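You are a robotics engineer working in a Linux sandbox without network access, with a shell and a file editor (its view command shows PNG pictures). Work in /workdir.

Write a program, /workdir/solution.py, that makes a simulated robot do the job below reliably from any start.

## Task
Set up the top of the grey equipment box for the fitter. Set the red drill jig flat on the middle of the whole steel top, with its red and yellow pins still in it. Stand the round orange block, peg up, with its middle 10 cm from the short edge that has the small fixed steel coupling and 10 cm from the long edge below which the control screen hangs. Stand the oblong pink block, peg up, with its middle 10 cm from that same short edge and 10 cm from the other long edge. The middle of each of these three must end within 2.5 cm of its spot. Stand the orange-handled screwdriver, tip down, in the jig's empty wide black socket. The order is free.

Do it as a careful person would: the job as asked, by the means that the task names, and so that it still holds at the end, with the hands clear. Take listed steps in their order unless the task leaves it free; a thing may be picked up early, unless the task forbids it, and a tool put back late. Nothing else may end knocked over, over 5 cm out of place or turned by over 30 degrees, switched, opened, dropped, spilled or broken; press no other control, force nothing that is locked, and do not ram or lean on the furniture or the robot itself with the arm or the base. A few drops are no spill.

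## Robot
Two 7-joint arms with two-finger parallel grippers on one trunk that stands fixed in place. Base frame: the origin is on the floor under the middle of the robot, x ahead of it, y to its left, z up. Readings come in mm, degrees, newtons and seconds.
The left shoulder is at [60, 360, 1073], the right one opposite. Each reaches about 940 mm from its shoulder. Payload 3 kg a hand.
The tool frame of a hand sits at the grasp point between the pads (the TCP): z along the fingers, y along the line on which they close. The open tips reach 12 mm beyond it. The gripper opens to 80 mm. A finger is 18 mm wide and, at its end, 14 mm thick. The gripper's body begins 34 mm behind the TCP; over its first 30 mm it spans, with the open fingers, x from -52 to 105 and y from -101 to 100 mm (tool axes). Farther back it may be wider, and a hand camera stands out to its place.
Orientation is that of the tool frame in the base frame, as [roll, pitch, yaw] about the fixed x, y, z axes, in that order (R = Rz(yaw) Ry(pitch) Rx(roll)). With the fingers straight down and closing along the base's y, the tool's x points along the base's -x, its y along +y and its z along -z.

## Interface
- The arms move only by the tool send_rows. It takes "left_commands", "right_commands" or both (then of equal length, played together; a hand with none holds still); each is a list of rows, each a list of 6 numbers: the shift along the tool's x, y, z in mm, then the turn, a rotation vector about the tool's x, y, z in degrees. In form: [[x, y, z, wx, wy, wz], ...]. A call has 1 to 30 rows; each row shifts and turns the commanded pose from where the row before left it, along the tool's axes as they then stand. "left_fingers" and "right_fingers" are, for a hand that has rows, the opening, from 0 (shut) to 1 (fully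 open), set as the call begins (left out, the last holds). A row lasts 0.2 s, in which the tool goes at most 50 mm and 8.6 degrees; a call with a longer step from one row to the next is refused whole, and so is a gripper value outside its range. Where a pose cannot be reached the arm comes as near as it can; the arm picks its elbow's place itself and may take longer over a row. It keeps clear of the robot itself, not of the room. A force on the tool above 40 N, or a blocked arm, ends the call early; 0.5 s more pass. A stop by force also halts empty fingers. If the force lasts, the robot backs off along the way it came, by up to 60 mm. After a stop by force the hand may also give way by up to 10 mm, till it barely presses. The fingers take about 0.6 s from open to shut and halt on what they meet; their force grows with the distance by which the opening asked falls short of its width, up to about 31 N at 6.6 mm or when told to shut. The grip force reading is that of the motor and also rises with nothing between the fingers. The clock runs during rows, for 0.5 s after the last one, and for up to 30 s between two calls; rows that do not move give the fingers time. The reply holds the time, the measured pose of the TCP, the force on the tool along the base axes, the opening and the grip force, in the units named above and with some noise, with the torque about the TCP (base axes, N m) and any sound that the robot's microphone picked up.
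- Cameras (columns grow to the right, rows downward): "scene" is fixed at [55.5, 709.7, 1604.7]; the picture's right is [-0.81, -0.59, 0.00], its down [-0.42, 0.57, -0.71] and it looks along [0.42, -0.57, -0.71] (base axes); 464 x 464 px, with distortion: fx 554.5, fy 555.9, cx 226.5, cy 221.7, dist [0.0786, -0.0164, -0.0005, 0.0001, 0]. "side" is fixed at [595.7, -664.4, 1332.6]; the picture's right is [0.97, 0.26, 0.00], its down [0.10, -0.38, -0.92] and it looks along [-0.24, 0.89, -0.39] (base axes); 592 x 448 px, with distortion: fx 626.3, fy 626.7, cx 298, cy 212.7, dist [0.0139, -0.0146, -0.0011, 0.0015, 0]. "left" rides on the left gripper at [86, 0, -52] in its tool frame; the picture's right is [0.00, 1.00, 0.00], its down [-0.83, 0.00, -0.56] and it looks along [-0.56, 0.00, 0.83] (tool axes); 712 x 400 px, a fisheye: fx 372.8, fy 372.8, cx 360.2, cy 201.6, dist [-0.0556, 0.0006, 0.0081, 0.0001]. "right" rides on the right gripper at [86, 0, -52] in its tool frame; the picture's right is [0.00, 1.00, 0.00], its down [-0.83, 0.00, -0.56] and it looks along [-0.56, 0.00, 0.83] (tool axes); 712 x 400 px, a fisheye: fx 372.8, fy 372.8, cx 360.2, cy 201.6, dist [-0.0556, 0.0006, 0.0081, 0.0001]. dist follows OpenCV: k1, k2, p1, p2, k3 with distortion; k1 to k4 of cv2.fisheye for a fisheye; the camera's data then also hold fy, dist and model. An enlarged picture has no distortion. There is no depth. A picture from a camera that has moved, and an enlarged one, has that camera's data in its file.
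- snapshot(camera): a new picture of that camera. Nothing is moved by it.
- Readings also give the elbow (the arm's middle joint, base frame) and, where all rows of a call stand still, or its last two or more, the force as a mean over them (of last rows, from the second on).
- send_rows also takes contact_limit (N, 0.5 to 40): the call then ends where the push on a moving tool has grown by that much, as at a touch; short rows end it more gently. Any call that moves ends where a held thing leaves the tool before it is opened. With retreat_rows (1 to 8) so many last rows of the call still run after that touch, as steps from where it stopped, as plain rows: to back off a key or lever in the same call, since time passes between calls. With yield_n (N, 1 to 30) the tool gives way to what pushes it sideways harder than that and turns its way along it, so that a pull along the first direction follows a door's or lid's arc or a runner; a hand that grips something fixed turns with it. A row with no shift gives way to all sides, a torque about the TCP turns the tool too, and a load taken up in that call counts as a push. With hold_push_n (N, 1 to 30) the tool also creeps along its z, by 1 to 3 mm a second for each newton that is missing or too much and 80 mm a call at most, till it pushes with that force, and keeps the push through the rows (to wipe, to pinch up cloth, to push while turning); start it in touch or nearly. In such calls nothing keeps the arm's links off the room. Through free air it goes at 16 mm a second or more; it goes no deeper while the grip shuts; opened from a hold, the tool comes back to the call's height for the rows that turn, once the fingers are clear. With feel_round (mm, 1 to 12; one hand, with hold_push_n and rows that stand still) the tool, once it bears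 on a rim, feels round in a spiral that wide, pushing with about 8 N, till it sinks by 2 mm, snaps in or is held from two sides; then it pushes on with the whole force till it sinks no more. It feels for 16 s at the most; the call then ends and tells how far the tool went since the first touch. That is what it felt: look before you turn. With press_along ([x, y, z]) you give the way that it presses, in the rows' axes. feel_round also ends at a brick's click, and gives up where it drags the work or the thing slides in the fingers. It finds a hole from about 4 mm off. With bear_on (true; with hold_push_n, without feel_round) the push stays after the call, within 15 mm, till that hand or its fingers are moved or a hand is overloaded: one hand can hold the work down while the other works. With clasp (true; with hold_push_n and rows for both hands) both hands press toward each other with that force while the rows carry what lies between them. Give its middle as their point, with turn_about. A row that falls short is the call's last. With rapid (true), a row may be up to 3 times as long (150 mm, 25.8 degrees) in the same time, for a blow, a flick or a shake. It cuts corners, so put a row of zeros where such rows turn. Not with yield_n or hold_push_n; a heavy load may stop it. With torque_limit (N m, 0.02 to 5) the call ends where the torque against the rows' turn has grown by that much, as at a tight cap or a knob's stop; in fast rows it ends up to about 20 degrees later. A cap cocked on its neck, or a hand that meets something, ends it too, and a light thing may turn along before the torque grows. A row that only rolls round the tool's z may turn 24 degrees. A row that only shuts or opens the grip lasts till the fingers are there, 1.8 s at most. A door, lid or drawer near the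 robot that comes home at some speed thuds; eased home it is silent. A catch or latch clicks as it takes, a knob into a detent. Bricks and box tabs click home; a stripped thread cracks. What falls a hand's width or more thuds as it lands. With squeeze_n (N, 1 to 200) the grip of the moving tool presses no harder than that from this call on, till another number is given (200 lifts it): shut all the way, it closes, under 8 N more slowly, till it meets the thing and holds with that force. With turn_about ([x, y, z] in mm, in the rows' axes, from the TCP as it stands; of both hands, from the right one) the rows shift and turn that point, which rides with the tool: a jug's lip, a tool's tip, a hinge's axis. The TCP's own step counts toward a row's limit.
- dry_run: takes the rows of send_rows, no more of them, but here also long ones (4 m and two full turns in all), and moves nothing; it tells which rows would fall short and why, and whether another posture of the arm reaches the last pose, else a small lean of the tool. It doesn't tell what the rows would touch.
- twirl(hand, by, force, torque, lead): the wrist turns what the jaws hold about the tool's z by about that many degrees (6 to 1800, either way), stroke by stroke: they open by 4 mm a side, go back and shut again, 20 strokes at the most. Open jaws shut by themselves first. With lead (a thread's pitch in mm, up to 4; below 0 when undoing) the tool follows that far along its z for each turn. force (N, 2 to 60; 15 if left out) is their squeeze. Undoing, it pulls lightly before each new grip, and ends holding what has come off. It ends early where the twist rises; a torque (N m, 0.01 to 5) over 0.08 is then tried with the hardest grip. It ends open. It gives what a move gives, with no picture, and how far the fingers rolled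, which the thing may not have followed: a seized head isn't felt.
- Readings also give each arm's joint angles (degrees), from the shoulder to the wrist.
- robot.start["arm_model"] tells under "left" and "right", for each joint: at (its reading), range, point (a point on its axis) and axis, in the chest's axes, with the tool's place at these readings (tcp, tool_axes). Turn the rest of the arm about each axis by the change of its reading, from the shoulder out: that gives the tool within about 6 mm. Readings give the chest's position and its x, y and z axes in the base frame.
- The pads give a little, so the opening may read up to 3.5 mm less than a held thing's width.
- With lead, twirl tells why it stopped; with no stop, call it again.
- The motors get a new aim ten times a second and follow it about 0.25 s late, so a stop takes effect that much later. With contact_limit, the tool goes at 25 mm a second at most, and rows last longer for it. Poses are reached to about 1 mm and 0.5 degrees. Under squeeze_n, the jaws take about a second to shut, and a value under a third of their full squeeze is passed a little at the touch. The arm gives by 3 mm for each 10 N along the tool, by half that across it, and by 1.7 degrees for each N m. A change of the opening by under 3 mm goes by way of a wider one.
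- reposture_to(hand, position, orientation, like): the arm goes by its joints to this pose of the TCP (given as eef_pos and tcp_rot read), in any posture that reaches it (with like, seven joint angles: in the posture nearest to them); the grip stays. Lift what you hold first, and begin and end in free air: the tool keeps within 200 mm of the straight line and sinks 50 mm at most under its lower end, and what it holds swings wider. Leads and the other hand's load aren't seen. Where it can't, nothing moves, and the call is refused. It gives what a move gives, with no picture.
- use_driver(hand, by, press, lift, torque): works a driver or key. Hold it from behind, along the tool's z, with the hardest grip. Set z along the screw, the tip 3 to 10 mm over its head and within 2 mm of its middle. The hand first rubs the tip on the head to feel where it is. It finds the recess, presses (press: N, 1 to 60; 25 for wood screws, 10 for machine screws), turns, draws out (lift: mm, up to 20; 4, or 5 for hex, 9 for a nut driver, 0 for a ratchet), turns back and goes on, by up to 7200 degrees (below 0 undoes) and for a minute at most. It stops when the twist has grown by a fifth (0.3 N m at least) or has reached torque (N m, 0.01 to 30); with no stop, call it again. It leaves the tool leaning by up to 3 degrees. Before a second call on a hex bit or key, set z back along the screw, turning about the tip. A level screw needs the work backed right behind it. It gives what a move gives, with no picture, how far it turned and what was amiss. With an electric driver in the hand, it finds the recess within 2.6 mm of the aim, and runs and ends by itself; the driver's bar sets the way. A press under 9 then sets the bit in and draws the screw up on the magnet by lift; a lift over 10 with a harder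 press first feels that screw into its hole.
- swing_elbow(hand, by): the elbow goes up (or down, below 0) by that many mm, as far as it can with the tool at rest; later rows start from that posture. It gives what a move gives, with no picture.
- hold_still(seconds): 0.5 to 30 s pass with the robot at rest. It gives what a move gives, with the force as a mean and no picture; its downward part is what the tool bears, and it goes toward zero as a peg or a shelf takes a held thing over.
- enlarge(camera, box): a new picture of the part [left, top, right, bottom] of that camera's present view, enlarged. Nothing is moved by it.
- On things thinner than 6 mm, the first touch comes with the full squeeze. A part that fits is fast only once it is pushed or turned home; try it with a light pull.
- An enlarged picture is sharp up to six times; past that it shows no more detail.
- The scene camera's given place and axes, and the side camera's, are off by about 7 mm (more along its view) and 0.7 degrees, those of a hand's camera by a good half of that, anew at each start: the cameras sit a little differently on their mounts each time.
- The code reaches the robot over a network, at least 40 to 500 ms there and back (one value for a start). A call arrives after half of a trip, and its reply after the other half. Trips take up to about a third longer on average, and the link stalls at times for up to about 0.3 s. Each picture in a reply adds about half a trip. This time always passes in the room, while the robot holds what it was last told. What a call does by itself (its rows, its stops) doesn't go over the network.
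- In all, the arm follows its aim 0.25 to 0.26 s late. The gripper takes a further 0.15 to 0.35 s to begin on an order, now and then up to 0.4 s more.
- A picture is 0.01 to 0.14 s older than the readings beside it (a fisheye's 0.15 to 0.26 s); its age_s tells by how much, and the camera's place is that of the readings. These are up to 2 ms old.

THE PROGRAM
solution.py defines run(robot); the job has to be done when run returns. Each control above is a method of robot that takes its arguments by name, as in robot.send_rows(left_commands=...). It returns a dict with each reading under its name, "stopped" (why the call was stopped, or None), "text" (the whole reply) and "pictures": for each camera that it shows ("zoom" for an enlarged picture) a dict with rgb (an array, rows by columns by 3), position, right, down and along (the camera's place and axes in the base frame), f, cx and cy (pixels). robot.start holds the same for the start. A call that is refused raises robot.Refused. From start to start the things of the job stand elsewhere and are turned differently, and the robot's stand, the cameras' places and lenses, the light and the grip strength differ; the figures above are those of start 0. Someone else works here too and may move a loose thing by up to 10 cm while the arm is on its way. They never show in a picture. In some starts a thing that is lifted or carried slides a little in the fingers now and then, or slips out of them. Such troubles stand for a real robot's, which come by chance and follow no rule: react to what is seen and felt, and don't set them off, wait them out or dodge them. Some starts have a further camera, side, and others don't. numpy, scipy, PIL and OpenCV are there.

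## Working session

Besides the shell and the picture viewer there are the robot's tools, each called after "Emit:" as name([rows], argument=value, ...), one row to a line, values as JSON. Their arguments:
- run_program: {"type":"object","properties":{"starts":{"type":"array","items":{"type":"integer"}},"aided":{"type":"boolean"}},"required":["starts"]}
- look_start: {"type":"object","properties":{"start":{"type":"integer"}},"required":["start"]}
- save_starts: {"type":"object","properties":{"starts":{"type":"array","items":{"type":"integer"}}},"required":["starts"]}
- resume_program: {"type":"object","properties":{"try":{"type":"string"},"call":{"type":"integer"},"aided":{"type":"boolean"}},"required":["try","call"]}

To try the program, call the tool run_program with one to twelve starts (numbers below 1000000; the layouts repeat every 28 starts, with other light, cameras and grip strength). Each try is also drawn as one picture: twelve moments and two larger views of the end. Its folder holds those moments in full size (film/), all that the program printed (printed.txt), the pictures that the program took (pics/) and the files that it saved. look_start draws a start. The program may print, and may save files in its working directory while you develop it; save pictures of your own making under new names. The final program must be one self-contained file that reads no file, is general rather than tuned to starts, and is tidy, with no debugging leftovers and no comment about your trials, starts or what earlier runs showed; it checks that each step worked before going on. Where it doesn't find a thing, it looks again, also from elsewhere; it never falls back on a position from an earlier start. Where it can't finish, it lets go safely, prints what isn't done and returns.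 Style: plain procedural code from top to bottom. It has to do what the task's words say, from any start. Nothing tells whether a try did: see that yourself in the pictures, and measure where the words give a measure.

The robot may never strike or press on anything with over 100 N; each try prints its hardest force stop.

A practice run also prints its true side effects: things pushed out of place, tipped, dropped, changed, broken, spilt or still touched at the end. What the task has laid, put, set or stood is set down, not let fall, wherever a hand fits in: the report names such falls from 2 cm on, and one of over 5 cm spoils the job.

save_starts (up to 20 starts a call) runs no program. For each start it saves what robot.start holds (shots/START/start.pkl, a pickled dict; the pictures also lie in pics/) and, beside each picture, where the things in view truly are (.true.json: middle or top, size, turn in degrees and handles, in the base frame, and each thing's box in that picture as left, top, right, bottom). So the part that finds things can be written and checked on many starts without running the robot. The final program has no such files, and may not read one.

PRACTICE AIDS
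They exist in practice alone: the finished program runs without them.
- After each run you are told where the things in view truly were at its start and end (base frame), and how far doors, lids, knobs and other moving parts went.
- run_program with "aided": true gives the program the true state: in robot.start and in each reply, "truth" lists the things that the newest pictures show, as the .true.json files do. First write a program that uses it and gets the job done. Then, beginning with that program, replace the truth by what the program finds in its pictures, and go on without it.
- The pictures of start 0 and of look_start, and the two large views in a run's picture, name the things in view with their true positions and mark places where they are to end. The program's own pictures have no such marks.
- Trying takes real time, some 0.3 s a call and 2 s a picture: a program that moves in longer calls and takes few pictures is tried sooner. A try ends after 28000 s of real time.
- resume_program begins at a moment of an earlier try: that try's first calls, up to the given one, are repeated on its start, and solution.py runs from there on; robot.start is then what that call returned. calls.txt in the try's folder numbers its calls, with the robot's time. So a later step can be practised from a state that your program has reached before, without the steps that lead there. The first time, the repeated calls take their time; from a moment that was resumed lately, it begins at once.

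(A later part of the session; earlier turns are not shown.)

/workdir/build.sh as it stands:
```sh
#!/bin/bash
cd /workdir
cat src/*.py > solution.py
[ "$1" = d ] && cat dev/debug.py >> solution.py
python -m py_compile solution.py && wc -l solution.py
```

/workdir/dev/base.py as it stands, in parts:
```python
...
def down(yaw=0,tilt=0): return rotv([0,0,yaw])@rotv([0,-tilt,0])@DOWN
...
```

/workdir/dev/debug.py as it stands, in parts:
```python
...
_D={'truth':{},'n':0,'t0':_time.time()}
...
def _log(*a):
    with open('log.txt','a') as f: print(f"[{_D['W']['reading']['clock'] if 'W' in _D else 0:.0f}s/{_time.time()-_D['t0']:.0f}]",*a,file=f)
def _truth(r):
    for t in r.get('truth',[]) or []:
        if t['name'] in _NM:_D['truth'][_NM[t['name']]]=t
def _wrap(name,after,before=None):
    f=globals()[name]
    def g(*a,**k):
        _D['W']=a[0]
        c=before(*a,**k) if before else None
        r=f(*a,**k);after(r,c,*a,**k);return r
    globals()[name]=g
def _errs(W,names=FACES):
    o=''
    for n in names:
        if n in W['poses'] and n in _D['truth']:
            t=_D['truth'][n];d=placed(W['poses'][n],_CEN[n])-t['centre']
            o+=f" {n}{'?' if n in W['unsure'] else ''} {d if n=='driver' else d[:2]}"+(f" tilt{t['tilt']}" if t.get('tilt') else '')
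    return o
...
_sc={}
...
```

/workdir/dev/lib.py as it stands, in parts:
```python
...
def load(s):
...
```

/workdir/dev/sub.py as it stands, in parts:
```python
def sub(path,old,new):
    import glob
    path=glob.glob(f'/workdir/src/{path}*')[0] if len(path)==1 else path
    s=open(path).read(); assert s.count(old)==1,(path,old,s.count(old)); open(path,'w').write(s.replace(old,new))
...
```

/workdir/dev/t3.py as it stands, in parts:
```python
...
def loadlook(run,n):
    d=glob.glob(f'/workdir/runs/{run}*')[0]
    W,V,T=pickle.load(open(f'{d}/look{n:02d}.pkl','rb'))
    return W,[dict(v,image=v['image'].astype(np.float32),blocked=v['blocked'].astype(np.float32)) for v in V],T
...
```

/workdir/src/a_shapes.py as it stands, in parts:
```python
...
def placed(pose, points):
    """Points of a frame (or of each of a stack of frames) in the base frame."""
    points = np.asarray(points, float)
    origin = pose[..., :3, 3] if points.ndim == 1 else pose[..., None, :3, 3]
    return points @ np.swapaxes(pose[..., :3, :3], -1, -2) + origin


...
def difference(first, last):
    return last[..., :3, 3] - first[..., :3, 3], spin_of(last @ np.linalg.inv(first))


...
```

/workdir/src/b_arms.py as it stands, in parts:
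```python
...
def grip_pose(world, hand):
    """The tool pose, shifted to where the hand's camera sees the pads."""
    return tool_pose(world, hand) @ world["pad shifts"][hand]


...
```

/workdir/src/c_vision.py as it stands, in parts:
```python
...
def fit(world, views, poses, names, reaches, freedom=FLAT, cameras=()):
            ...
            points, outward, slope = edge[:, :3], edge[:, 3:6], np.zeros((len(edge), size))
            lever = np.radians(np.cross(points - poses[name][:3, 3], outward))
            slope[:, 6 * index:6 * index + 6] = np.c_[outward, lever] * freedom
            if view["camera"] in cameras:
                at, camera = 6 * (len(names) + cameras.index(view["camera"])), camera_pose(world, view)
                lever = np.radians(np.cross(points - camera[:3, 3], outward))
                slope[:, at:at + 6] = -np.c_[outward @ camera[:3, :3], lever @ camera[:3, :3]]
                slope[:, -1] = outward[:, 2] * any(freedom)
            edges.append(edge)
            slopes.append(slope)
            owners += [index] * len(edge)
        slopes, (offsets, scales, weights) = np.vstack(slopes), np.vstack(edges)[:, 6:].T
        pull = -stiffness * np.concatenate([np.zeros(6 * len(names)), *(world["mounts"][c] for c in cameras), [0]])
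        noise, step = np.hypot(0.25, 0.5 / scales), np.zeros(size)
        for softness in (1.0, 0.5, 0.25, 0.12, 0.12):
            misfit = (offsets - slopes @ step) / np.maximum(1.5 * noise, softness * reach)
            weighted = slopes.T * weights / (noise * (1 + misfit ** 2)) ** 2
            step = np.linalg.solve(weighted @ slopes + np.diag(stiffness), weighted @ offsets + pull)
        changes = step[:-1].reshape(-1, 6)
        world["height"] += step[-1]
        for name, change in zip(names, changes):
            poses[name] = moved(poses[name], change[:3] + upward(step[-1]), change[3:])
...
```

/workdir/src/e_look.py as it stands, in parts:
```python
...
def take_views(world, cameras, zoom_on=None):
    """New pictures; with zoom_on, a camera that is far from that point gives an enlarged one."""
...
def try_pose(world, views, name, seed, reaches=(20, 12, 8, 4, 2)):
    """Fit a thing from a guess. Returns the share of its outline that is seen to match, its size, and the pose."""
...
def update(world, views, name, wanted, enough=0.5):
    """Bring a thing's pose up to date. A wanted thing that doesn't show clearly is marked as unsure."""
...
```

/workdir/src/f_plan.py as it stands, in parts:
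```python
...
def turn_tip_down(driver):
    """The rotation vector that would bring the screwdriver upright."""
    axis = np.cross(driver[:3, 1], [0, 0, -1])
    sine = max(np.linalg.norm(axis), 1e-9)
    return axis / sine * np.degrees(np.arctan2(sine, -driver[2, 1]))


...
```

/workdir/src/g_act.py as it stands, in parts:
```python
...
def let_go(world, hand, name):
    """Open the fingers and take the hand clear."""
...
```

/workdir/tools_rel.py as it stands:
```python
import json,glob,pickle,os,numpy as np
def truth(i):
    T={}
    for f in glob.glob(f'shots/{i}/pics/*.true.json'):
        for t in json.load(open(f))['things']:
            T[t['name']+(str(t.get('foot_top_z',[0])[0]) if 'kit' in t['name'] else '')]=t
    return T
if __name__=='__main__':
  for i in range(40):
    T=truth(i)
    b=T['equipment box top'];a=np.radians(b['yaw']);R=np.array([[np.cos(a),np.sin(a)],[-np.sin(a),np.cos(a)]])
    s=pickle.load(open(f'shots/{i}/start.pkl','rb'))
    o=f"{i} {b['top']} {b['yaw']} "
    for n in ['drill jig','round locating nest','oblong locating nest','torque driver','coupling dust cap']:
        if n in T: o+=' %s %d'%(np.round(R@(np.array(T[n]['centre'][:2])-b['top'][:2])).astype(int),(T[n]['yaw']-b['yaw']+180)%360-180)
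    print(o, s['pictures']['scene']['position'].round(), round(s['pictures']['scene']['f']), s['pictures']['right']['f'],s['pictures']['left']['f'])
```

```bash
cd /workdir; cat src/g_act.py; cat dev/debug.py
```

```text
# ---------------------------------------------------------------- handling

def holds(world, hand, name):
    narrowest, widest = GRIPS[name]["held"]
    return narrowest < world["reading"][hand + "_width"] < widest


def let_go(world, hand, name):
    """Open the fingers and take the hand clear."""
    world["holding"] = None
    set_fingers(world, hand, np.clip(world["reading"][hand + "_width"] + 24, GRIPS[name]["opening"], 80))
    pose = drawn_back(grip_pose(world, hand))
    follow(world, hand, [pose], 8)
    follow(world, hand, [above(world, hand, pose)[0]])


def pick(world, plan):
    """Look at the thing from just above it and, if all is as planned for, grip it."""
    name, hand, planned = plan["name"], plan["hand"], dict(world["poses"])
    clear, high = above(world, hand, plan["grasp"])
    if not park(world, other(hand)):
        return False
    if miss(world, hand, clear) > 130 or miss(world, hand, above(world, hand, grip_pose(world, hand))[0]) > 5:
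        if not travel(world, hand, high, inverse(world["arms"][hand], high[None], plan["joints"])[0][0]):
            world["failed grasps"].append(plan["grasp"])
            return False
    world["parked"].discard(hand)
    follow(world, hand, [clear], **{hand + "_fingers": GRIPS[name]["opening"] / 80})
    if not look(world, [name]):
        return False
    for thing, pose in world["poses"].items():
        shift, spin = difference(planned.get(thing, frame()), pose)
        if np.linalg.norm(shift) > 8 or np.linalg.norm(spin) > 8 and thing != "round":
            return False

    shift, spin = difference(planned[name], world["poses"][name])
    grasp = moved(plan["grasp"], shift, spin * [0, 0, name != "round"])
    if not reach_round(world, hand, grasp):
        world["failed grasps"].append(grasp)
        return False
    set_fingers(world, hand, 0)
    if not holds(world, hand, name):
        let_go(world, hand, name)
        return False
    world["holding"] = hand, riders(world, name)
    return True


def reach_round(world, hand, grasp):
    """Lower the open fingers round a thing, slowly at the end. If they meet something, rise again."""
    over, near = (moved(grasp, upward(rise)) for rise in (max(grip_pose(world, hand)[2, 3] - grasp[2, 3], 25), 25))
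    if settle(world, hand, over) and follow(world, hand, [near], 5, contact_limit=5) and settle(world, hand, near):
        follow(world, hand, [grasp], 2, contact_limit=5)
    if miss(world, hand, grasp) < 6:
        return True
    follow(world, hand, [over], 15)
    return False


def set_down(world, hand, name, depth):
    """Lower a thing until the top takes its weight, let go and look where it is."""
    if holds(world, hand, name):
        follow(world, hand, [moved(grip_pose(world, hand), upward(-depth - 14))], 2, contact_limit=GRIPS[name]["weight"] + 3)
    pose, load = world["poses"][name], world["holding"][1]
    place = [*pose[:2, 3], world["height"] + HANDLE_RADIUS * (name == "driver")]
    world["poses"][name] = frame(place, upward(azimuth(pose[:3, 1]) - 90))
    let_go(world, hand, name)
    look(world, load)


def carry(world, plan):
    """Lift the gripped thing, take it along the planned way and set it down."""
    name, hand, start = plan["name"], plan["hand"], grip_pose(world, plan["hand"])
    fading = np.linspace(1, 0, len(plan["way"]))[:, None]
    shift, spin = difference(plan["grasp"], start)
    way = moved(plan["way"], shift * fading, spin * fading)
    arrived = follow(world, hand, way[:1], 6) and holds(world, hand, name) and follow(world, hand, way)
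    if holds(world, hand, name) and not arrived:
        world["failed grasps"].append(start)
    set_down(world, hand, name, grip_pose(world, hand)[2, 3] - start[2, 3])


def watch_driver(world, hand):
    """See how the screwdriver sits in the fingers and where the jig is. True if it is still held."""
    if holds(world, hand, "driver"):
        look(world, ["driver"], world["cameras"], placed(world["poses"]["driver"], TIP * 0.6))
    return holds(world, hand, "driver") and "driver" not in world["unsure"]


def seat_driver(world, hand):
    """Lower the tip into the socket, trying round about where the collar lands on the rim. True once it is in."""
    driver, floor = world["poses"]["driver"], placed(world["poses"]["jig"], SOCKET_FLOOR)
    seated = frame(floor + upward(TIP[1]), turn_tip_down(driver)) @ frame(-driver[:3, 3]) @ grip_pose(world, hand)
    hover, low = moved(seated, SOCKET_RIM - SOCKET_FLOOR + upward(TIP_HOVER)), moved(seated, upward(COLLAR_CLEAR))
    rings = [(0, 0), *((3, angle) for angle in range(0, 360, 60)), *((5.5, angle) for angle in range(0, 360, 36))]
    if settle(world, hand, hover) and follow(world, hand, [low], 3, contact_limit=4):
        for radius, angle in rings:
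            pose = moved(low, placed(frame(spin=upward(angle)), [radius, 0, 0]))
            settle(world, hand, pose)
            follow(world, hand, [moved(pose, upward(-COLLAR_CLEAR - 5))], 1.5, contact_limit=4)
            if tip_in_jig(world)[0][2] > SEATED and angle == 0 and not watch_driver(world, hand):
                break
            if not holds(world, hand, "driver"):
                break
            if tip_in_jig(world)[0][2] < SEATED:
                return True
            follow(world, hand, [pose], 4)
    if holds(world, hand, "driver"):
        follow(world, hand, [moved(grip_pose(world, hand), upward(hover[2, 3] - grip_pose(world, hand)[2, 3]))], 8)
    return False


def stand_driver(world, hand):
    """Turn the gripped screwdriver tip down and stand it in the socket; failing that, lay it back."""
    start, passed = grip_pose(world, hand), []
    going = look(world, ["driver"], [hand])
    for _ in range(6):
        if not going:
            break
        tip, lean = tip_in_jig(world)
        if np.linalg.norm(tip[:2]) < 10 and lean < 5:
            if seat_driver(world, hand):
                let_go(world, hand, "driver")
                return
        else:
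            joints = np.array([world["reading"][hand + "_joint angles"]], float)
            plan = plan_stand(world, {hand: (grip_pose(world, hand)[None], joints, np.zeros(1))})
            if not plan:
                break
            way = plan["turning"] if lean > 45 else plan["crossing"]
            passed.append(way[0])
            if not follow(world, hand, way, 20):
                break
            passed += list(way[1:])
        going = watch_driver(world, hand)
    if holds(world, hand, "driver"):
        world["failed grasps"].append(start)
        follow(world, hand, passed[::-1], 20)
    set_down(world, hand, "driver", grip_pose(world, hand)[2, 3] - start[2, 3])


# ---------------------------------------------------------------- the job

def pins_seen(world, views):
    """Whether the pictures show the yellow and the red cap above their bushes."""
    shown = []
    for cap, hues in ([0, 0, 73], (0.6, 1.3)), ([0, -65, 88], (-0.3, 0.35)):
        votes = []
        for view in views:
            grid = ground_grid(placed(world["poses"]["jig"], cap), 4, world["height"] + cap[2], 2.0)
            pixels = project(world, view, grid)
            if in_sight(view, grid, pixels).all():
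                red, green, blue = np.median(sample(view["image"], pixels), (0, 1))
                votes.append(red > 1.15 * blue and hues[0] < (green - blue) / (red - blue) < hues[1])
        shown.append(2 * sum(votes) >= len(votes) > 0)
    return all(shown)


def find_top(world):
    """Survey from more and more sides until the top and its coupling are found."""
    views = [make_view(world, camera, picture) for camera, picture in world["reading"]["pictures"].items()]
    for hand in HANDS:
        park(world, hand)
    views += take_views(world, world["cameras"])
    return any(survey(world, views, swing) for swing in (0, 30, -60))


def work(world):
    """Do whatever is open, one thing at a time, until a last look with both hands clear finds nothing to do."""
    searches, checked = 0, False
    for _ in range(30):
        lost = [name for name in JOB if name in world["unsure"]]
        open_jobs = [name for name in JOB if name not in lost and not in_place(world, name)]
        if lost and searches < 4:
            look_elsewhere(world, lost[0], searches)
            searches += 1
            continue
        plan = open_jobs and next_plan(world, open_jobs)
        if plan:
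            checked = False
            if pick(world, plan):
                if "way" in plan:
                    carry(world, plan)
                else:
                    stand_driver(world, plan["hand"])
                searches *= bool(lost)
        elif checked:
            return
        else:
            for hand in HANDS:
                park(world, hand)
            look(world, JOB, world["cameras"])
            checked = True


def run(robot):
    start = robot.start
    world = {"robot": robot, "reading": start, "cameras": list(start["pictures"]),
             "arms": {hand: read_arm(start, hand) for hand in HANDS},
             "mounts": {camera: np.zeros(6) for camera in start["pictures"]},
             "pad shifts": {hand: frame() for hand in HANDS},
             "height": TOP_HEIGHT, "middle": np.array([600.0, 0.0, TOP_HEIGHT]),
             "poses": {}, "unsure": set(), "parked": set(), "failed grasps": [], "holding": None}
    found = False
    try:
        found = find_top(world)
        if found:
            work(world)
    except robot.Refused as refusal:
        print("Stopped, as the robot refused a call:", refusal)
        if world["holding"]:
            hand, load = world["holding"]
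            set_down(world, hand, load[0], 120)
    for hand in HANDS:
        park(world, hand)

    if not found:
        print("Not done: the top of the box and its coupling were not found, so nothing was moved.")
        return
    problems = [f"the {TITLES[name]} is not seen in its place" for name in JOB
                if name in world["unsure"] or not in_place(world, name)]
    if "jig" in world["poses"] and not pins_seen(world, take_views(world, HANDS)):
        problems.append("the two pins are not seen in the jig")
    print("Not done: " + "; ".join(problems) + "." if problems else "Done: all four things are in their places.")


# ================= debug =================
import time as _time, pickle as _pickle, traceback as _tb
np.set_printoptions(precision=1,suppress=True,linewidth=200)
_D={'truth':{},'n':0,'t0':_time.time()}
_NM={'drill jig':'jig','round locating nest':'round','oblong locating nest':'oblong','torque driver':'driver','sealed kit pack':'packs'}
_CEN={'jig':[0,0,21],'round':[0,0,41.5],'oblong':[0,0,41.5],'driver':[0,25.2,0],'packs':[0,0,26]}
def _log(*a):
    with open('log.txt','a') as f: print(f"[{_D['W']['reading']['clock'] if 'W' in _D else 0:.0f}s/{_time.time()-_D['t0']:.0f}]",*a,file=f)
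def _truth(r):
    for t in r.get('truth',[]) or []:
        if t['name'] in _NM:_D['truth'][_NM[t['name']]]=t
def _wrap(name,after,before=None):
    f=globals()[name]
    def g(*a,**k):
        _D['W']=a[0]
        c=before(*a,**k) if before else None
        r=f(*a,**k);after(r,c,*a,**k);return r
    globals()[name]=g
def _errs(W,names=FACES):
    o=''
    for n in names:
        if n in W['poses'] and n in _D['truth']:
            t=_D['truth'][n];d=placed(W['poses'][n],_CEN[n])-t['centre']
            o+=f" {n}{'?' if n in W['unsure'] else ''} {d if n=='driver' else d[:2]}"+(f" tilt{t['tilt']}" if t.get('tilt') else '')
    return o
def _cmd(r,c,W,name,**k):
    _truth(r)
    if r.get('stopped'):
        h='left' if 'left_commands' in k or k.get('hand')=='left' else 'right'
        _log('    stop',name,h,str(r['stopped'])[:150],np.array(r[h+'_eef_pos']),r[h+'_ft_force'],r[h+'_torque'],r[h+'_width'])
    for key in r:
        if 'sound' in key or 'heard' in key:_log('    sound',r[key])
_wrap('command',_cmd)
def _tv(r,c,W,*a,**k):
    _D['n']+=1
    keep={k:v for k,v in W.items() if k not in('robot','reading')};keep['reading']={k:v for k,v in W['reading'].items() if k not in('pictures','text')}
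    _pickle.dump((keep,[dict(v,image=v['image'].astype(np.uint8),blocked=v['blocked'].astype(np.uint16)) for v in r],dict(_D['truth'])),open(f"look{_D['n']:02d}.pkl",'wb'))
_wrap('take_views',_tv)
_mv=make_view
_sc={}
def _tp(r,c,W,views,name,*a,**k):_sc.setdefault(name,[]).append(f'{r[0]:.2f}/{r[1]}')
_wrap('try_pose',_tp)
def _lk(r,c,W,wanted,*a,**k):
    _log('  look',_D['n'],wanted,r,' '.join(f"{n}:{v[0]}{'>'+max(v) if len(v)>1 else ''}" for n,v in _sc.items()),'|',_errs(W))
    if 'driver' in wanted and 'jig' in W['poses'] and W['poses']['driver'][2,1]<-.5:_log('     tip',*tip_in_jig(W))
_wrap('look',_lk,lambda *a,**k:_sc.clear())
_wrap('look_elsewhere',_lk,lambda *a,**k:_sc.clear())
def _sv(r,c,W,*a):
    _log('survey',r,_errs(W),'height',round(W['height'],1),'pads',[p[:3,3] for p in W['pad shifts'].values()],'top',W['middle'],round(float(azimuth(W['top'][:3,0])),1) if r else None)
_wrap('survey',_sv)
def _pl(p,c,W,*a):
    if not p:return _log('NO PLAN',a)
    g=p['grasp'];o=f"PLAN {p['name']} {p['hand']} h{(azimuth(g[:3,1])+90)%360-180:.0f} t{np.degrees(np.arcsin(-g[2,0])):.0f} at{g[:3,3]} c{p['cost']:.0f}"
    if 'way' in p:w=p['way'];o+=f" lift{w[0][2,3]-g[2,3]:.0f} turn{difference(g,w[-1])[1][2]:.0f} to{w[-1][:2,3]}"
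    else:e=p['crossing'][-1];o+=f" az{azimuth(e[:3,2]):.0f} lev{np.degrees(np.arcsin(-e[2,2])):.0f} cam{'UP' if e[2,0]>0 else 'DN'}"
    _log(o)
_wrap('next_plan',_pl)
def _fo(r,c,W,h,poses,*a,**k):
    s,w=difference(grip_pose(W,h),poses[-1])
    if not r and not W['reading']['stopped'] or r and miss(W,h,poses[-1])>5:_log('    follow',r,h,s,w,W['reading'][h+'_joint angles'],W['reading']['text'][-200:] if not r else '')
_wrap('follow',_fo)
_wrap('travel',lambda r,c,W,h,p,q:r or _log('    TRAVEL FAILED',h,p[:3,3],q,grip_pose(W,h)[:3,3]))
_wrap('reach_round',lambda r,c,W,h,g:_log('  reach',r,*difference(grip_pose(W,h),g)))
_wrap('set_fingers',lambda r,c,W,h,o:_log('  fingers',h,o,'->',r,W['reading'][h+'_gripper_force'],W['reading'][h+'_ft_force']))
_wrap('pick',lambda r,c,W,p:r or _log('  pick gave up'))
_wrap('plan_stand',lambda r,c,W,o:_log('  plan_stand',r and round(r['cost'])))
_wrap('seat_driver',lambda r,c,W,h:_log('  seat',r))
_run=run
def run(robot):
    _truth(robot.start)
    try:_run(robot)
    except Exception:
        print(_tb.format_exc()[-900:])
    _log('END')
```

```bash
cd /workdir; cat dev/sub.py; cat dev/an.sh; cat dev/lg.sh; cat dev/t3.py; ls shots | tr '\n' ' '; for s in shots/*; do ls $s/pics 2>/dev/null| grep -c side.png; done | sort | uniq -c; du -sh runs; df -h . | tail -1
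```

```text
def sub(path,old,new):
    import glob
    path=glob.glob(f'/workdir/src/{path}*')[0] if len(path)==1 else path
    s=open(path).read(); assert s.count(old)==1,(path,old,s.count(old)); open(path,'w').write(s.replace(old,new))
def swap(path,start,end,new):
    import glob
    path=glob.glob(f'/workdir/src/{path}*')[0]
    s=open(path).read();a=s.index(start);b=s.index(end,a) if end else len(s);open(path,'w').write(s[:a]+new+s[b:])
#!/bin/bash
# only the unusual lines of the logs of a run
for d in runs/$1*; do echo "== $d $(grep -c PLAN $d/log.txt) plans; $(head -1 $d/log.txt | grep -oE 'height [0-9.]+')"; dev/lg.sh ${d#runs/} 400 | grep -E "False|gave up|NO PLAN|FAILED|left the tool|passed its limit|blocked|sound|None|\?|Traceback|survey False" | sed -E 's/ \| .*//' | cut -c1-${2:-150}; done
#!/bin/bash
# compact log
sed -E 's/stopped in row ([0-9]+) \((left|right) hand\): the force on the tool changed by as much as was asked; the commanded pose now lies on the row.s line, as far along as ?t?h?e?/touch r\1/; s/; the commanded pose is now the m[a-z ]*//; s/send_rows //; s/ +/ /g; s/\[ /[/g' runs/$1*/log.txt | cut -c1-${2:-200}
exec(open('dev/lib.py').read())
def loadlook(run,n):
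    d=glob.glob(f'/workdir/runs/{run}*')[0]
    W,V,T=pickle.load(open(f'{d}/look{n:02d}.pkl','rb'))
    return W,[dict(v,image=v['image'].astype(np.float32),blocked=v['blocked'].astype(np.float32)) for v in V],T
if __name__=='__main__':
  for n in map(int,sys.argv[2:]):
    W,V,T=loadlook(sys.argv[1],n);t0=time.time()
    W['unsure'].discard('driver')
    sc=[]
    for s in guesses(W,V,'driver'):
        r=try_pose(W,V,'driver',s);sc.append(f'{r[0]:.2f}')
    update(W,V,'driver',True)
    print(n,[v['camera'] for v in V],sc,W['unsure'],tip_in_jig(W),placed(W['poses']['driver'],[0,25.2,0])-T['driver']['centre'] if T else '',f'{time.time()-t0:.1f}s')
0 1 10 11 12 13 14 15 16 17 18 19 2 20 21 22 23 24 25 26 27 28 29 3 30 31 32 33 34 35 36 37 38 39 4 5 6 7 8 9      40 1
2.2G	runs
/dev/vda        252G  3.8G   78G   5% /
```

```bash
cd /workdir; cat dev/lib.py | head -30; python - <<'E'
import pickle,glob
W,V,T=pickle.load(open(sorted(glob.glob('runs/014_start62/look*.pkl'))[-4],'rb'))
print(T['driver']); print(W['holding'],[v['camera'] for v in V])
E
dev/lg.sh 014_start62 170 | tail -32
```

```text
import pickle,sys,time,glob,os
for f in sorted(glob.glob('/workdir/src/*.py')): exec(compile(open(f).read(),f,'exec'))
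np.set_printoptions(precision=2,suppress=True,linewidth=170)
sys.path.insert(0,'/workdir')
from tools_rel import truth
NM={'drill jig':'jig','round locating nest':'round','oblong locating nest':'oblong','torque driver':'driver','sealed kit pack':'packs'}
def true_poses(T):
    P={}
    for t in T:
        if t['name'] in NM:
            n=NM[t['name']];P[n]=frame([*t['centre'][:2],866.],[0,0,t['yaw']])
            if n=='driver':P[n]=P[n]@frame([0,-25.2,13])
    top=P['jig']@frame([-110,-50,0])
    return P,top
def blank(st):
    return dict(reading=st,arms={h:read_arm(st,h) for h in HANDS},mounts={c:np.zeros(6) for c in MOUNT_DOUBT},height=866.,poses={},unsure=set(),**{"pad shifts":{h:np.eye(4) for h in HANDS},"failed grasps":[],"holding":None})
def load(s):
    P=pickle.load(open(f'/workdir/data/v{s}.pkl','rb'));st=pickle.load(open(f'/workdir/shots/{s}/start.pkl','rb'));W=blank(st)
    lines=[l for l in open(f'/workdir/runs/006_start{s}/printed.txt') if l.startswith(('left','right'))]
    import re
    qs={h:[np.array(re.findall(r'\[(.*?)\]',l)[2].split(),float) for l in lines if l.startswith(h)] for h in HANDS}
    views=[];k={h:0 for h in HANDS}
    for i,p in enumerate(P):
        r=dict(st)
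        if i>=4:
            for h in HANDS:
                if p['cam']==h:k[h]+=1
                q=qs[h][k[h] if p['cam']==h else 0];T=forward(W['arms'][h],q[None])[0][0]
                if p['cam']==h:
                    fr=lambda c:np.r_[np.c_[c['right'],c['down'],c['along'],c['position']],[[0,0,0,1]]]
{'name': 'torque driver', 'centre': [556.0, 385.0, 958.0], 'size': [30.0, 170.0, 26.0], 'yaw': -40.0, 'tilt': 87, 'foot_top_z': [872.0, 1044.0]}
('left', ['driver']) ['scene', 'right', 'left', 'side']
[190s/279] look 15 ['oblong'] True jig:0.86/74 oblong:0.95/190 round:0.72/26 driver:0.75/38 packs:0.77/34 | jig [-0.2 0.3] oblong [-0.6 1. ] round [-0.4 1. ] driver [0.2 
[190s/283] plan_stand 34
[190s/283] PLAN driver left h-90 t-27 at[404.3 294. 883.5] c34 az-130 lev27 camDN
[201s/298] look 16 ['driver'] True jig:0.96/245 oblong:0.76/31 round:0.72/26 driver:0.93/219 packs:0.58/14 | jig [-0.1 0.6] oblong [-0.6 1. ] round [-0.4 1. ] driver [0. 
[214s/309] reach True [-0.8 -0.4 -0.8] [-0. 0.1 0. ]
[216s/311] fingers left 0 -> 29.7 27.0 [0.2, 0.1, 0.5]
[217s/315] look 17 ['driver'] True jig:0.52/11 oblong:0.00/0 round:0.00/0 driver:0.91/109 packs:0.00/0 | jig [-0.1 0.6] oblong [-0.6 1. ] round [-0.4 1. ] driver [-0.1 1.
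[217s/316] plan_stand 20
[224s/337] look 18 ['driver'] True jig:0.70/185 oblong:0.09/1 round:0.84/88 driver:0.73/366>0.73/370 packs:0.16/22 | jig [-2.4 3.4] oblong [-0.6 1. ] round [0. 0.7] drive
[224s/337] tip [-151. -95.4 63.1] 1.1174454045105389
[224s/337] plan_stand 6
[235s/356] look 19 ['driver'] True jig:0.85/367 oblong:0.70/73 round:0.59/84>0.59/84 driver:0.73/348>0.74/363 packs:0.34/168>0.41/159 | jig [-2. 2.7] oblong [-0.6 1. ] ro
[235s/356] tip [-3.4 -1.6 59.2] 2.6728085919196554
[244s/363] stop left touch r7 [558.8 388.4 1015.5] [0.1, -0.3, -0.1] [0.0, 0.02, -0.02] 29.7
[246s/365] seat False
[247s/377] look 20 ['driver'] True jig:0.81/425 oblong:0.71/75 round:0.56/84>0.56/84 driver:0.72/344>0.74/361 packs:0.34/171>0.43/162 | jig [-1.3 0.7] oblong [-0.6 1. ] r
[247s/377] tip [-0.2 1.3 59.1] 0.09346809699335361
[263s/393] stop left touch r5 [559.5 386.6 981.1] [0.5, -0.2, -0.1] [0.0, -0.02, 0.01] 29.7
[264s/407] look 21 ['driver'] True jig:0.69/500 oblong:0.90/86 round:0.71/60 driver:0.79/232>0.81/229 packs:0.38/162>0.38/162 | jig [-1.1 -0.3] oblong [-1.7 3.2] round [0
[264s/407] tip [-0.5 0.1 9.1] 0.20283401314992175
[276s/417] stop left touch r6 [561.5 385.9 981. ] [0.2, -0.3, -0.1] [-0.02, -0.06, -0.04] 29.7
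[278s/431] look 22 ['driver'] True jig:0.71/518 oblong:0.90/92 round:0.71/58 driver:0.78/226>0.80/244 packs:0.41/158>0.41/158 | jig [-1. -0.6] oblong [-1.6 3.3] round [0.
[278s/431] tip [2. -2.7 9.4] 1.332544103491221
[289s/442] stop left touch r5 [559.9 389. 981.1] [1.1, 0.1, -0.3] [-0.04, -0.04, -0.03] 29.7
[296s/451] stop left touch r6 [557.1 388.7 980.9] [-0.5, -0.5, -0.3] [-0.03, 0.0, -0.01] 29.7
[302s/458] stop left touch r6 [555.1 385.4 981. ] [0.0, 0.4, -0.3] [-0.03, 0.05, 0.03] 29.7
[309s/466] stop left touch r10 [557.2 384.5 973.8] [-0.3, -0.3, -0.1] [-0.01, -0.03, 0.0] 29.7
[309s/466] seat True
[310s/468] fingers left 53.7 -> 53.6 0.1 [-1.3, 0.4, 0.5]
[321s/487] look 23 ('round', 'jig', 'oblong', 'driver') True jig:0.76/236>0.76/236 oblong:0.71/125>0.71/125 round:0.71/94>0.71/94 driver:0.58/189>0.67/183 packs:0.68/307 
[321s/487] tip [-2.9 6.5 0.5] 12.87544775365197
[327s/494] END
```

```bash
cd /workdir; export OMP_NUM_THREADS=1 OPENBLAS_NUM_THREADS=1
cat > dev/t7.py <<'E'
exec(open('dev/t3.py').read().split("if __name__")[0])
out=[]
for d in sorted(glob.glob('runs/01[24]_*')):
    for f in sorted(glob.glob(d+'/look*.pkl')):
        n=int(f[-6:-4]);W,V,T=loadlook(d[5:],n)
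        if W.get('holding') and W['holding'][1]==['driver'] and len(V)>1:
            r=try_pose(W,V,'driver',W['poses']['driver'],(8,4,2,1.5))
            rj=try_pose(W,V,'jig',W['poses']['jig'],(8,4,2,1.5))
            e=placed(r[2],[0,25.2,0])-T['driver']['centre'];ej=placed(rj[2],[0,0,21])-T['jig']['centre']
            tl=90-np.linalg.norm(turn_tip_down(r[2]))
            out.append([*e,tl-T['driver']['tilt'],*(e-ej)[:2],r[0],rj[0]])
            print(d[5:],n,np.array(out[-1]))
o=np.array(out);print('rms',np.sqrt((o**2).mean(0)),'med',np.median(np.abs(o),0))
E
python dev/t7.py > /tmp/a.txt; tail -1 /tmp/a.txt
python - <<'E'
exec(open('dev/sub.py').read())
sub('c',"""            edges.append(edge)
""","""            edges.append(np.c_[edge, np.linalg.norm(points - view["position"], axis=1)])
""")
sub('c',"slopes, (offsets, scales, weights) = ","slopes, (offsets, scales, weights, distances) = ")
sub('c',"noise, step = np.hypot(0.25, 0.5 / scales), np.zeros(size)","noise, step = np.hypot(0.2 + 0.002 * distances * (not cameras), 0.5 / scales), np.zeros(size)")
E
python dev/t7.py > /tmp/b.txt; tail -1 /tmp/b.txt; paste <(cut -c1-70 /tmp/a.txt) <(cut -c15-70 /tmp/b.txt)
```

```text
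rms [1.7  1.34 1.79 1.34 1.39 1.72 0.79 0.83] med [0.81 0.81 1.24 0.79 1.05 0.89 0.79 0.85]
rms [1.83 1.65 1.52 1.43 1.5  1.94 0.79 0.86] med [0.78 1.39 1.31 1.03 1.02 1.54 0.8  0.87]
014_start59 18 [ 1.32 -0.54  1.77 -0.57  0.7  -0.29  0.82  0.88]	 [ 1.35 -0.79  1.91 -0.36  0.46 -1.5   0.81  0.89]
014_start59 19 [ 0.31 -1.67  3.06 -0.07 -0.46 -1.15  0.78  0.82]	 [-0.01 -1.84  2.68 -0.2  -0.97 -1.76  0.81  0.84]
014_start59 20 [-0.05 -1.73  2.51 -0.78 -1.22 -1.02  0.79  0.86]	 [ 0.09 -1.67  2.44 -0.81 -1.01 -0.54  0.79  0.85]
014_start62 18 [-3.26 -1.84  2.18 -1.14 -0.87 -5.28  0.73  0.7 ]	 [-2.83 -1.76  2.19 -0.97 -1.19 -3.85  0.77  0.75]
014_start62 19 [-3.33  0.74  1.23 -2.66 -1.34 -1.98  0.73  0.85]	 [-2.7  -0.95  1.75 -1.84 -1.05 -3.01  0.7   0.84]
014_start62 20 [-2.97  0.06  1.26  2.91 -1.68 -0.6   0.73  0.81]	 [-2.44 -2.02  1.96 -1.57 -1.25 -2.19  0.69  0.71]
014_start62 21 [-2.92 -0.83  2.26  2.8  -1.82 -0.58  0.8   0.69]	 [-2.53 -0.67  1.57  2.51 -1.52 -0.42  0.81  0.7 ]
014_start62 22 [-3.08 -1.35  2.49  1.68 -2.12 -0.79  0.79  0.71]	 [-2.84 -1.55  1.94  2.2  -2.02 -1.08  0.82  0.71]
014_start63 22 [ 0.95 -0.1   0.3  -1.46 -0.06  0.17  0.81  0.93]	 [ 3.91 -2.77  0.84 -2.88  4.04 -2.95  0.66  0.89]
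014_start63 23 [ 0.45 -0.24  0.12  0.8  -0.66  0.06  0.73  0.84]	 [ 3.14 -3.51  0.89 -2.38  2.19 -3.39  0.69  0.85]
014_start68 21 [ 1.21 -0.42 -3.02 -0.68 -0.4   0.99  0.7   0.86]	 [-0.06  0.23 -0.22 -1.38 -1.34  1.    0.7   0.87]
014_start68 22 [-0.34  0.52  0.09 -0.84 -1.83  1.76  0.84  0.92]	 [-0.73  0.38  0.82 -1.27 -2.67  1.84  0.74  0.92]
014_start73 21 [ 0.58  1.01 -3.27 -0.1  -1.86  1.31  0.76  0.7 ]	 [ 0.82  0.65 -1.23 -0.25 -0.39 -2.25  0.81  0.88]
014_start73 22 [ 0.08  1.9   0.58 -0.31 -1.97  1.9   0.76  0.74]	 [ 0.51  1.22 -0.57 -0.92 -0.72  0.28  0.82  0.87]
014_start74 28 [ 0.03  1.88 -1.14 -0.62 -0.52 -1.88  0.86  0.88]	 [ 0.31  1.91 -1.24 -0.78  0.   -1.42  0.9   0.89]
014_start74 29 [ 0.5   3.28 -1.4  -1.21 -0.08 -0.77  0.85  0.87]	 [ 0.36  2.5  -1.39 -1.1   0.13 -0.27  0.87  0.95]
014_start78 18 [-1.62  1.66 -0.98 -0.5  -2.74  3.05  0.77  0.74]	 [-1.41 -0.69  1.78 -1.24 -1.03 -1.96  0.7   0.94]
014_start78 19 [-0.93  0.35  0.5  -1.1  -0.37 -0.59  0.8   0.94]	 [-0.52 -0.48  0.3  -0.32  0.06 -1.57  0.77  0.94]
014_start85 18 [-0.69 -0.78  1.09 -0.08 -1.99  0.11  0.89  0.8 ]	 [-0.48 -1.6   0.48 -0.49 -0.82 -1.04  0.92  0.91]
014_start85 19 [-0.15 -0.52 -0.55 -0.35 -0.41  0.24  0.81  0.93]	 [ 0.04 -1.24  0.4  -0.42 -0.1  -0.62  0.88  0.94]
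rms [1.7  1.34 1.79 1.34 1.39 1.72 0.79 0.83] med [0.81 0.81 1.24 0.79	 1.52 1.43 1.5  1.94 0.79 0.86] med [0.78 1.39 1.31 1.03
```

```bash
cd /workdir; python - <<'E'
exec(open('dev/sub.py').read())
sub('c',"""            edges.append(np.c_[edge, np.linalg.norm(points - view["position"], axis=1)])
""","""            edges.append(edge)
""")
sub('c',"slopes, (offsets, scales, weights, distances) = ","slopes, (offsets, scales, weights) = ")
sub('c',"noise, step = np.hypot(0.2 + 0.002 * distances * (not cameras), 0.5 / scales), np.zeros(size)","noise, step = np.hypot(0.25, 0.5 / scales), np.zeros(size)")
sub('g','''    """Lift the gripped thing, take it along the planned way and set it down."""
    name, hand, start = plan["name"], plan["hand"], grip_pose(world, plan["hand"])
''','''    """If the thing sits in the fingers as planned, lift it, take it along the planned way and set it down."""
    name, hand, start = plan["name"], plan["hand"], grip_pose(world, plan["hand"])
    expected = world["poses"][name]
    update(world, take_views(world, [hand]), name, False)
    if np.linalg.norm(difference(expected, world["poses"][name])[0]) > 10:
        let_go(world, hand, name)
        return
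''')
s=open('dev/debug.py').read()
s=s.replace("_run=run\n","""def _up(r,c,W,V,name,wanted,*a):
    if len(V)==1 and W['holding'] and W['holding'][1][0]==name and not wanted:_log('  gripcheck',_D['n'],name,*difference(c,W['poses'][name]),_sc.get(name),_errs(W,[name]))
_wrap('update',_up,lambda W,V,name,*a:(_sc.pop(name,0) if len(V)==1 else 0,W['poses'].get(name))[1])
_run=run
""")
s=s.replace("    _truth(robot.start)\n","    _truth(robot.start)\n    if int(abs(robot.start['pictures']['scene']['position'][0])*10)%2:robot.start['pictures'].pop('side',None);_log('no side')\n")
open('dev/debug.py','w').write(s)
E
./build.sh d
```

```text
1436 solution.py
```

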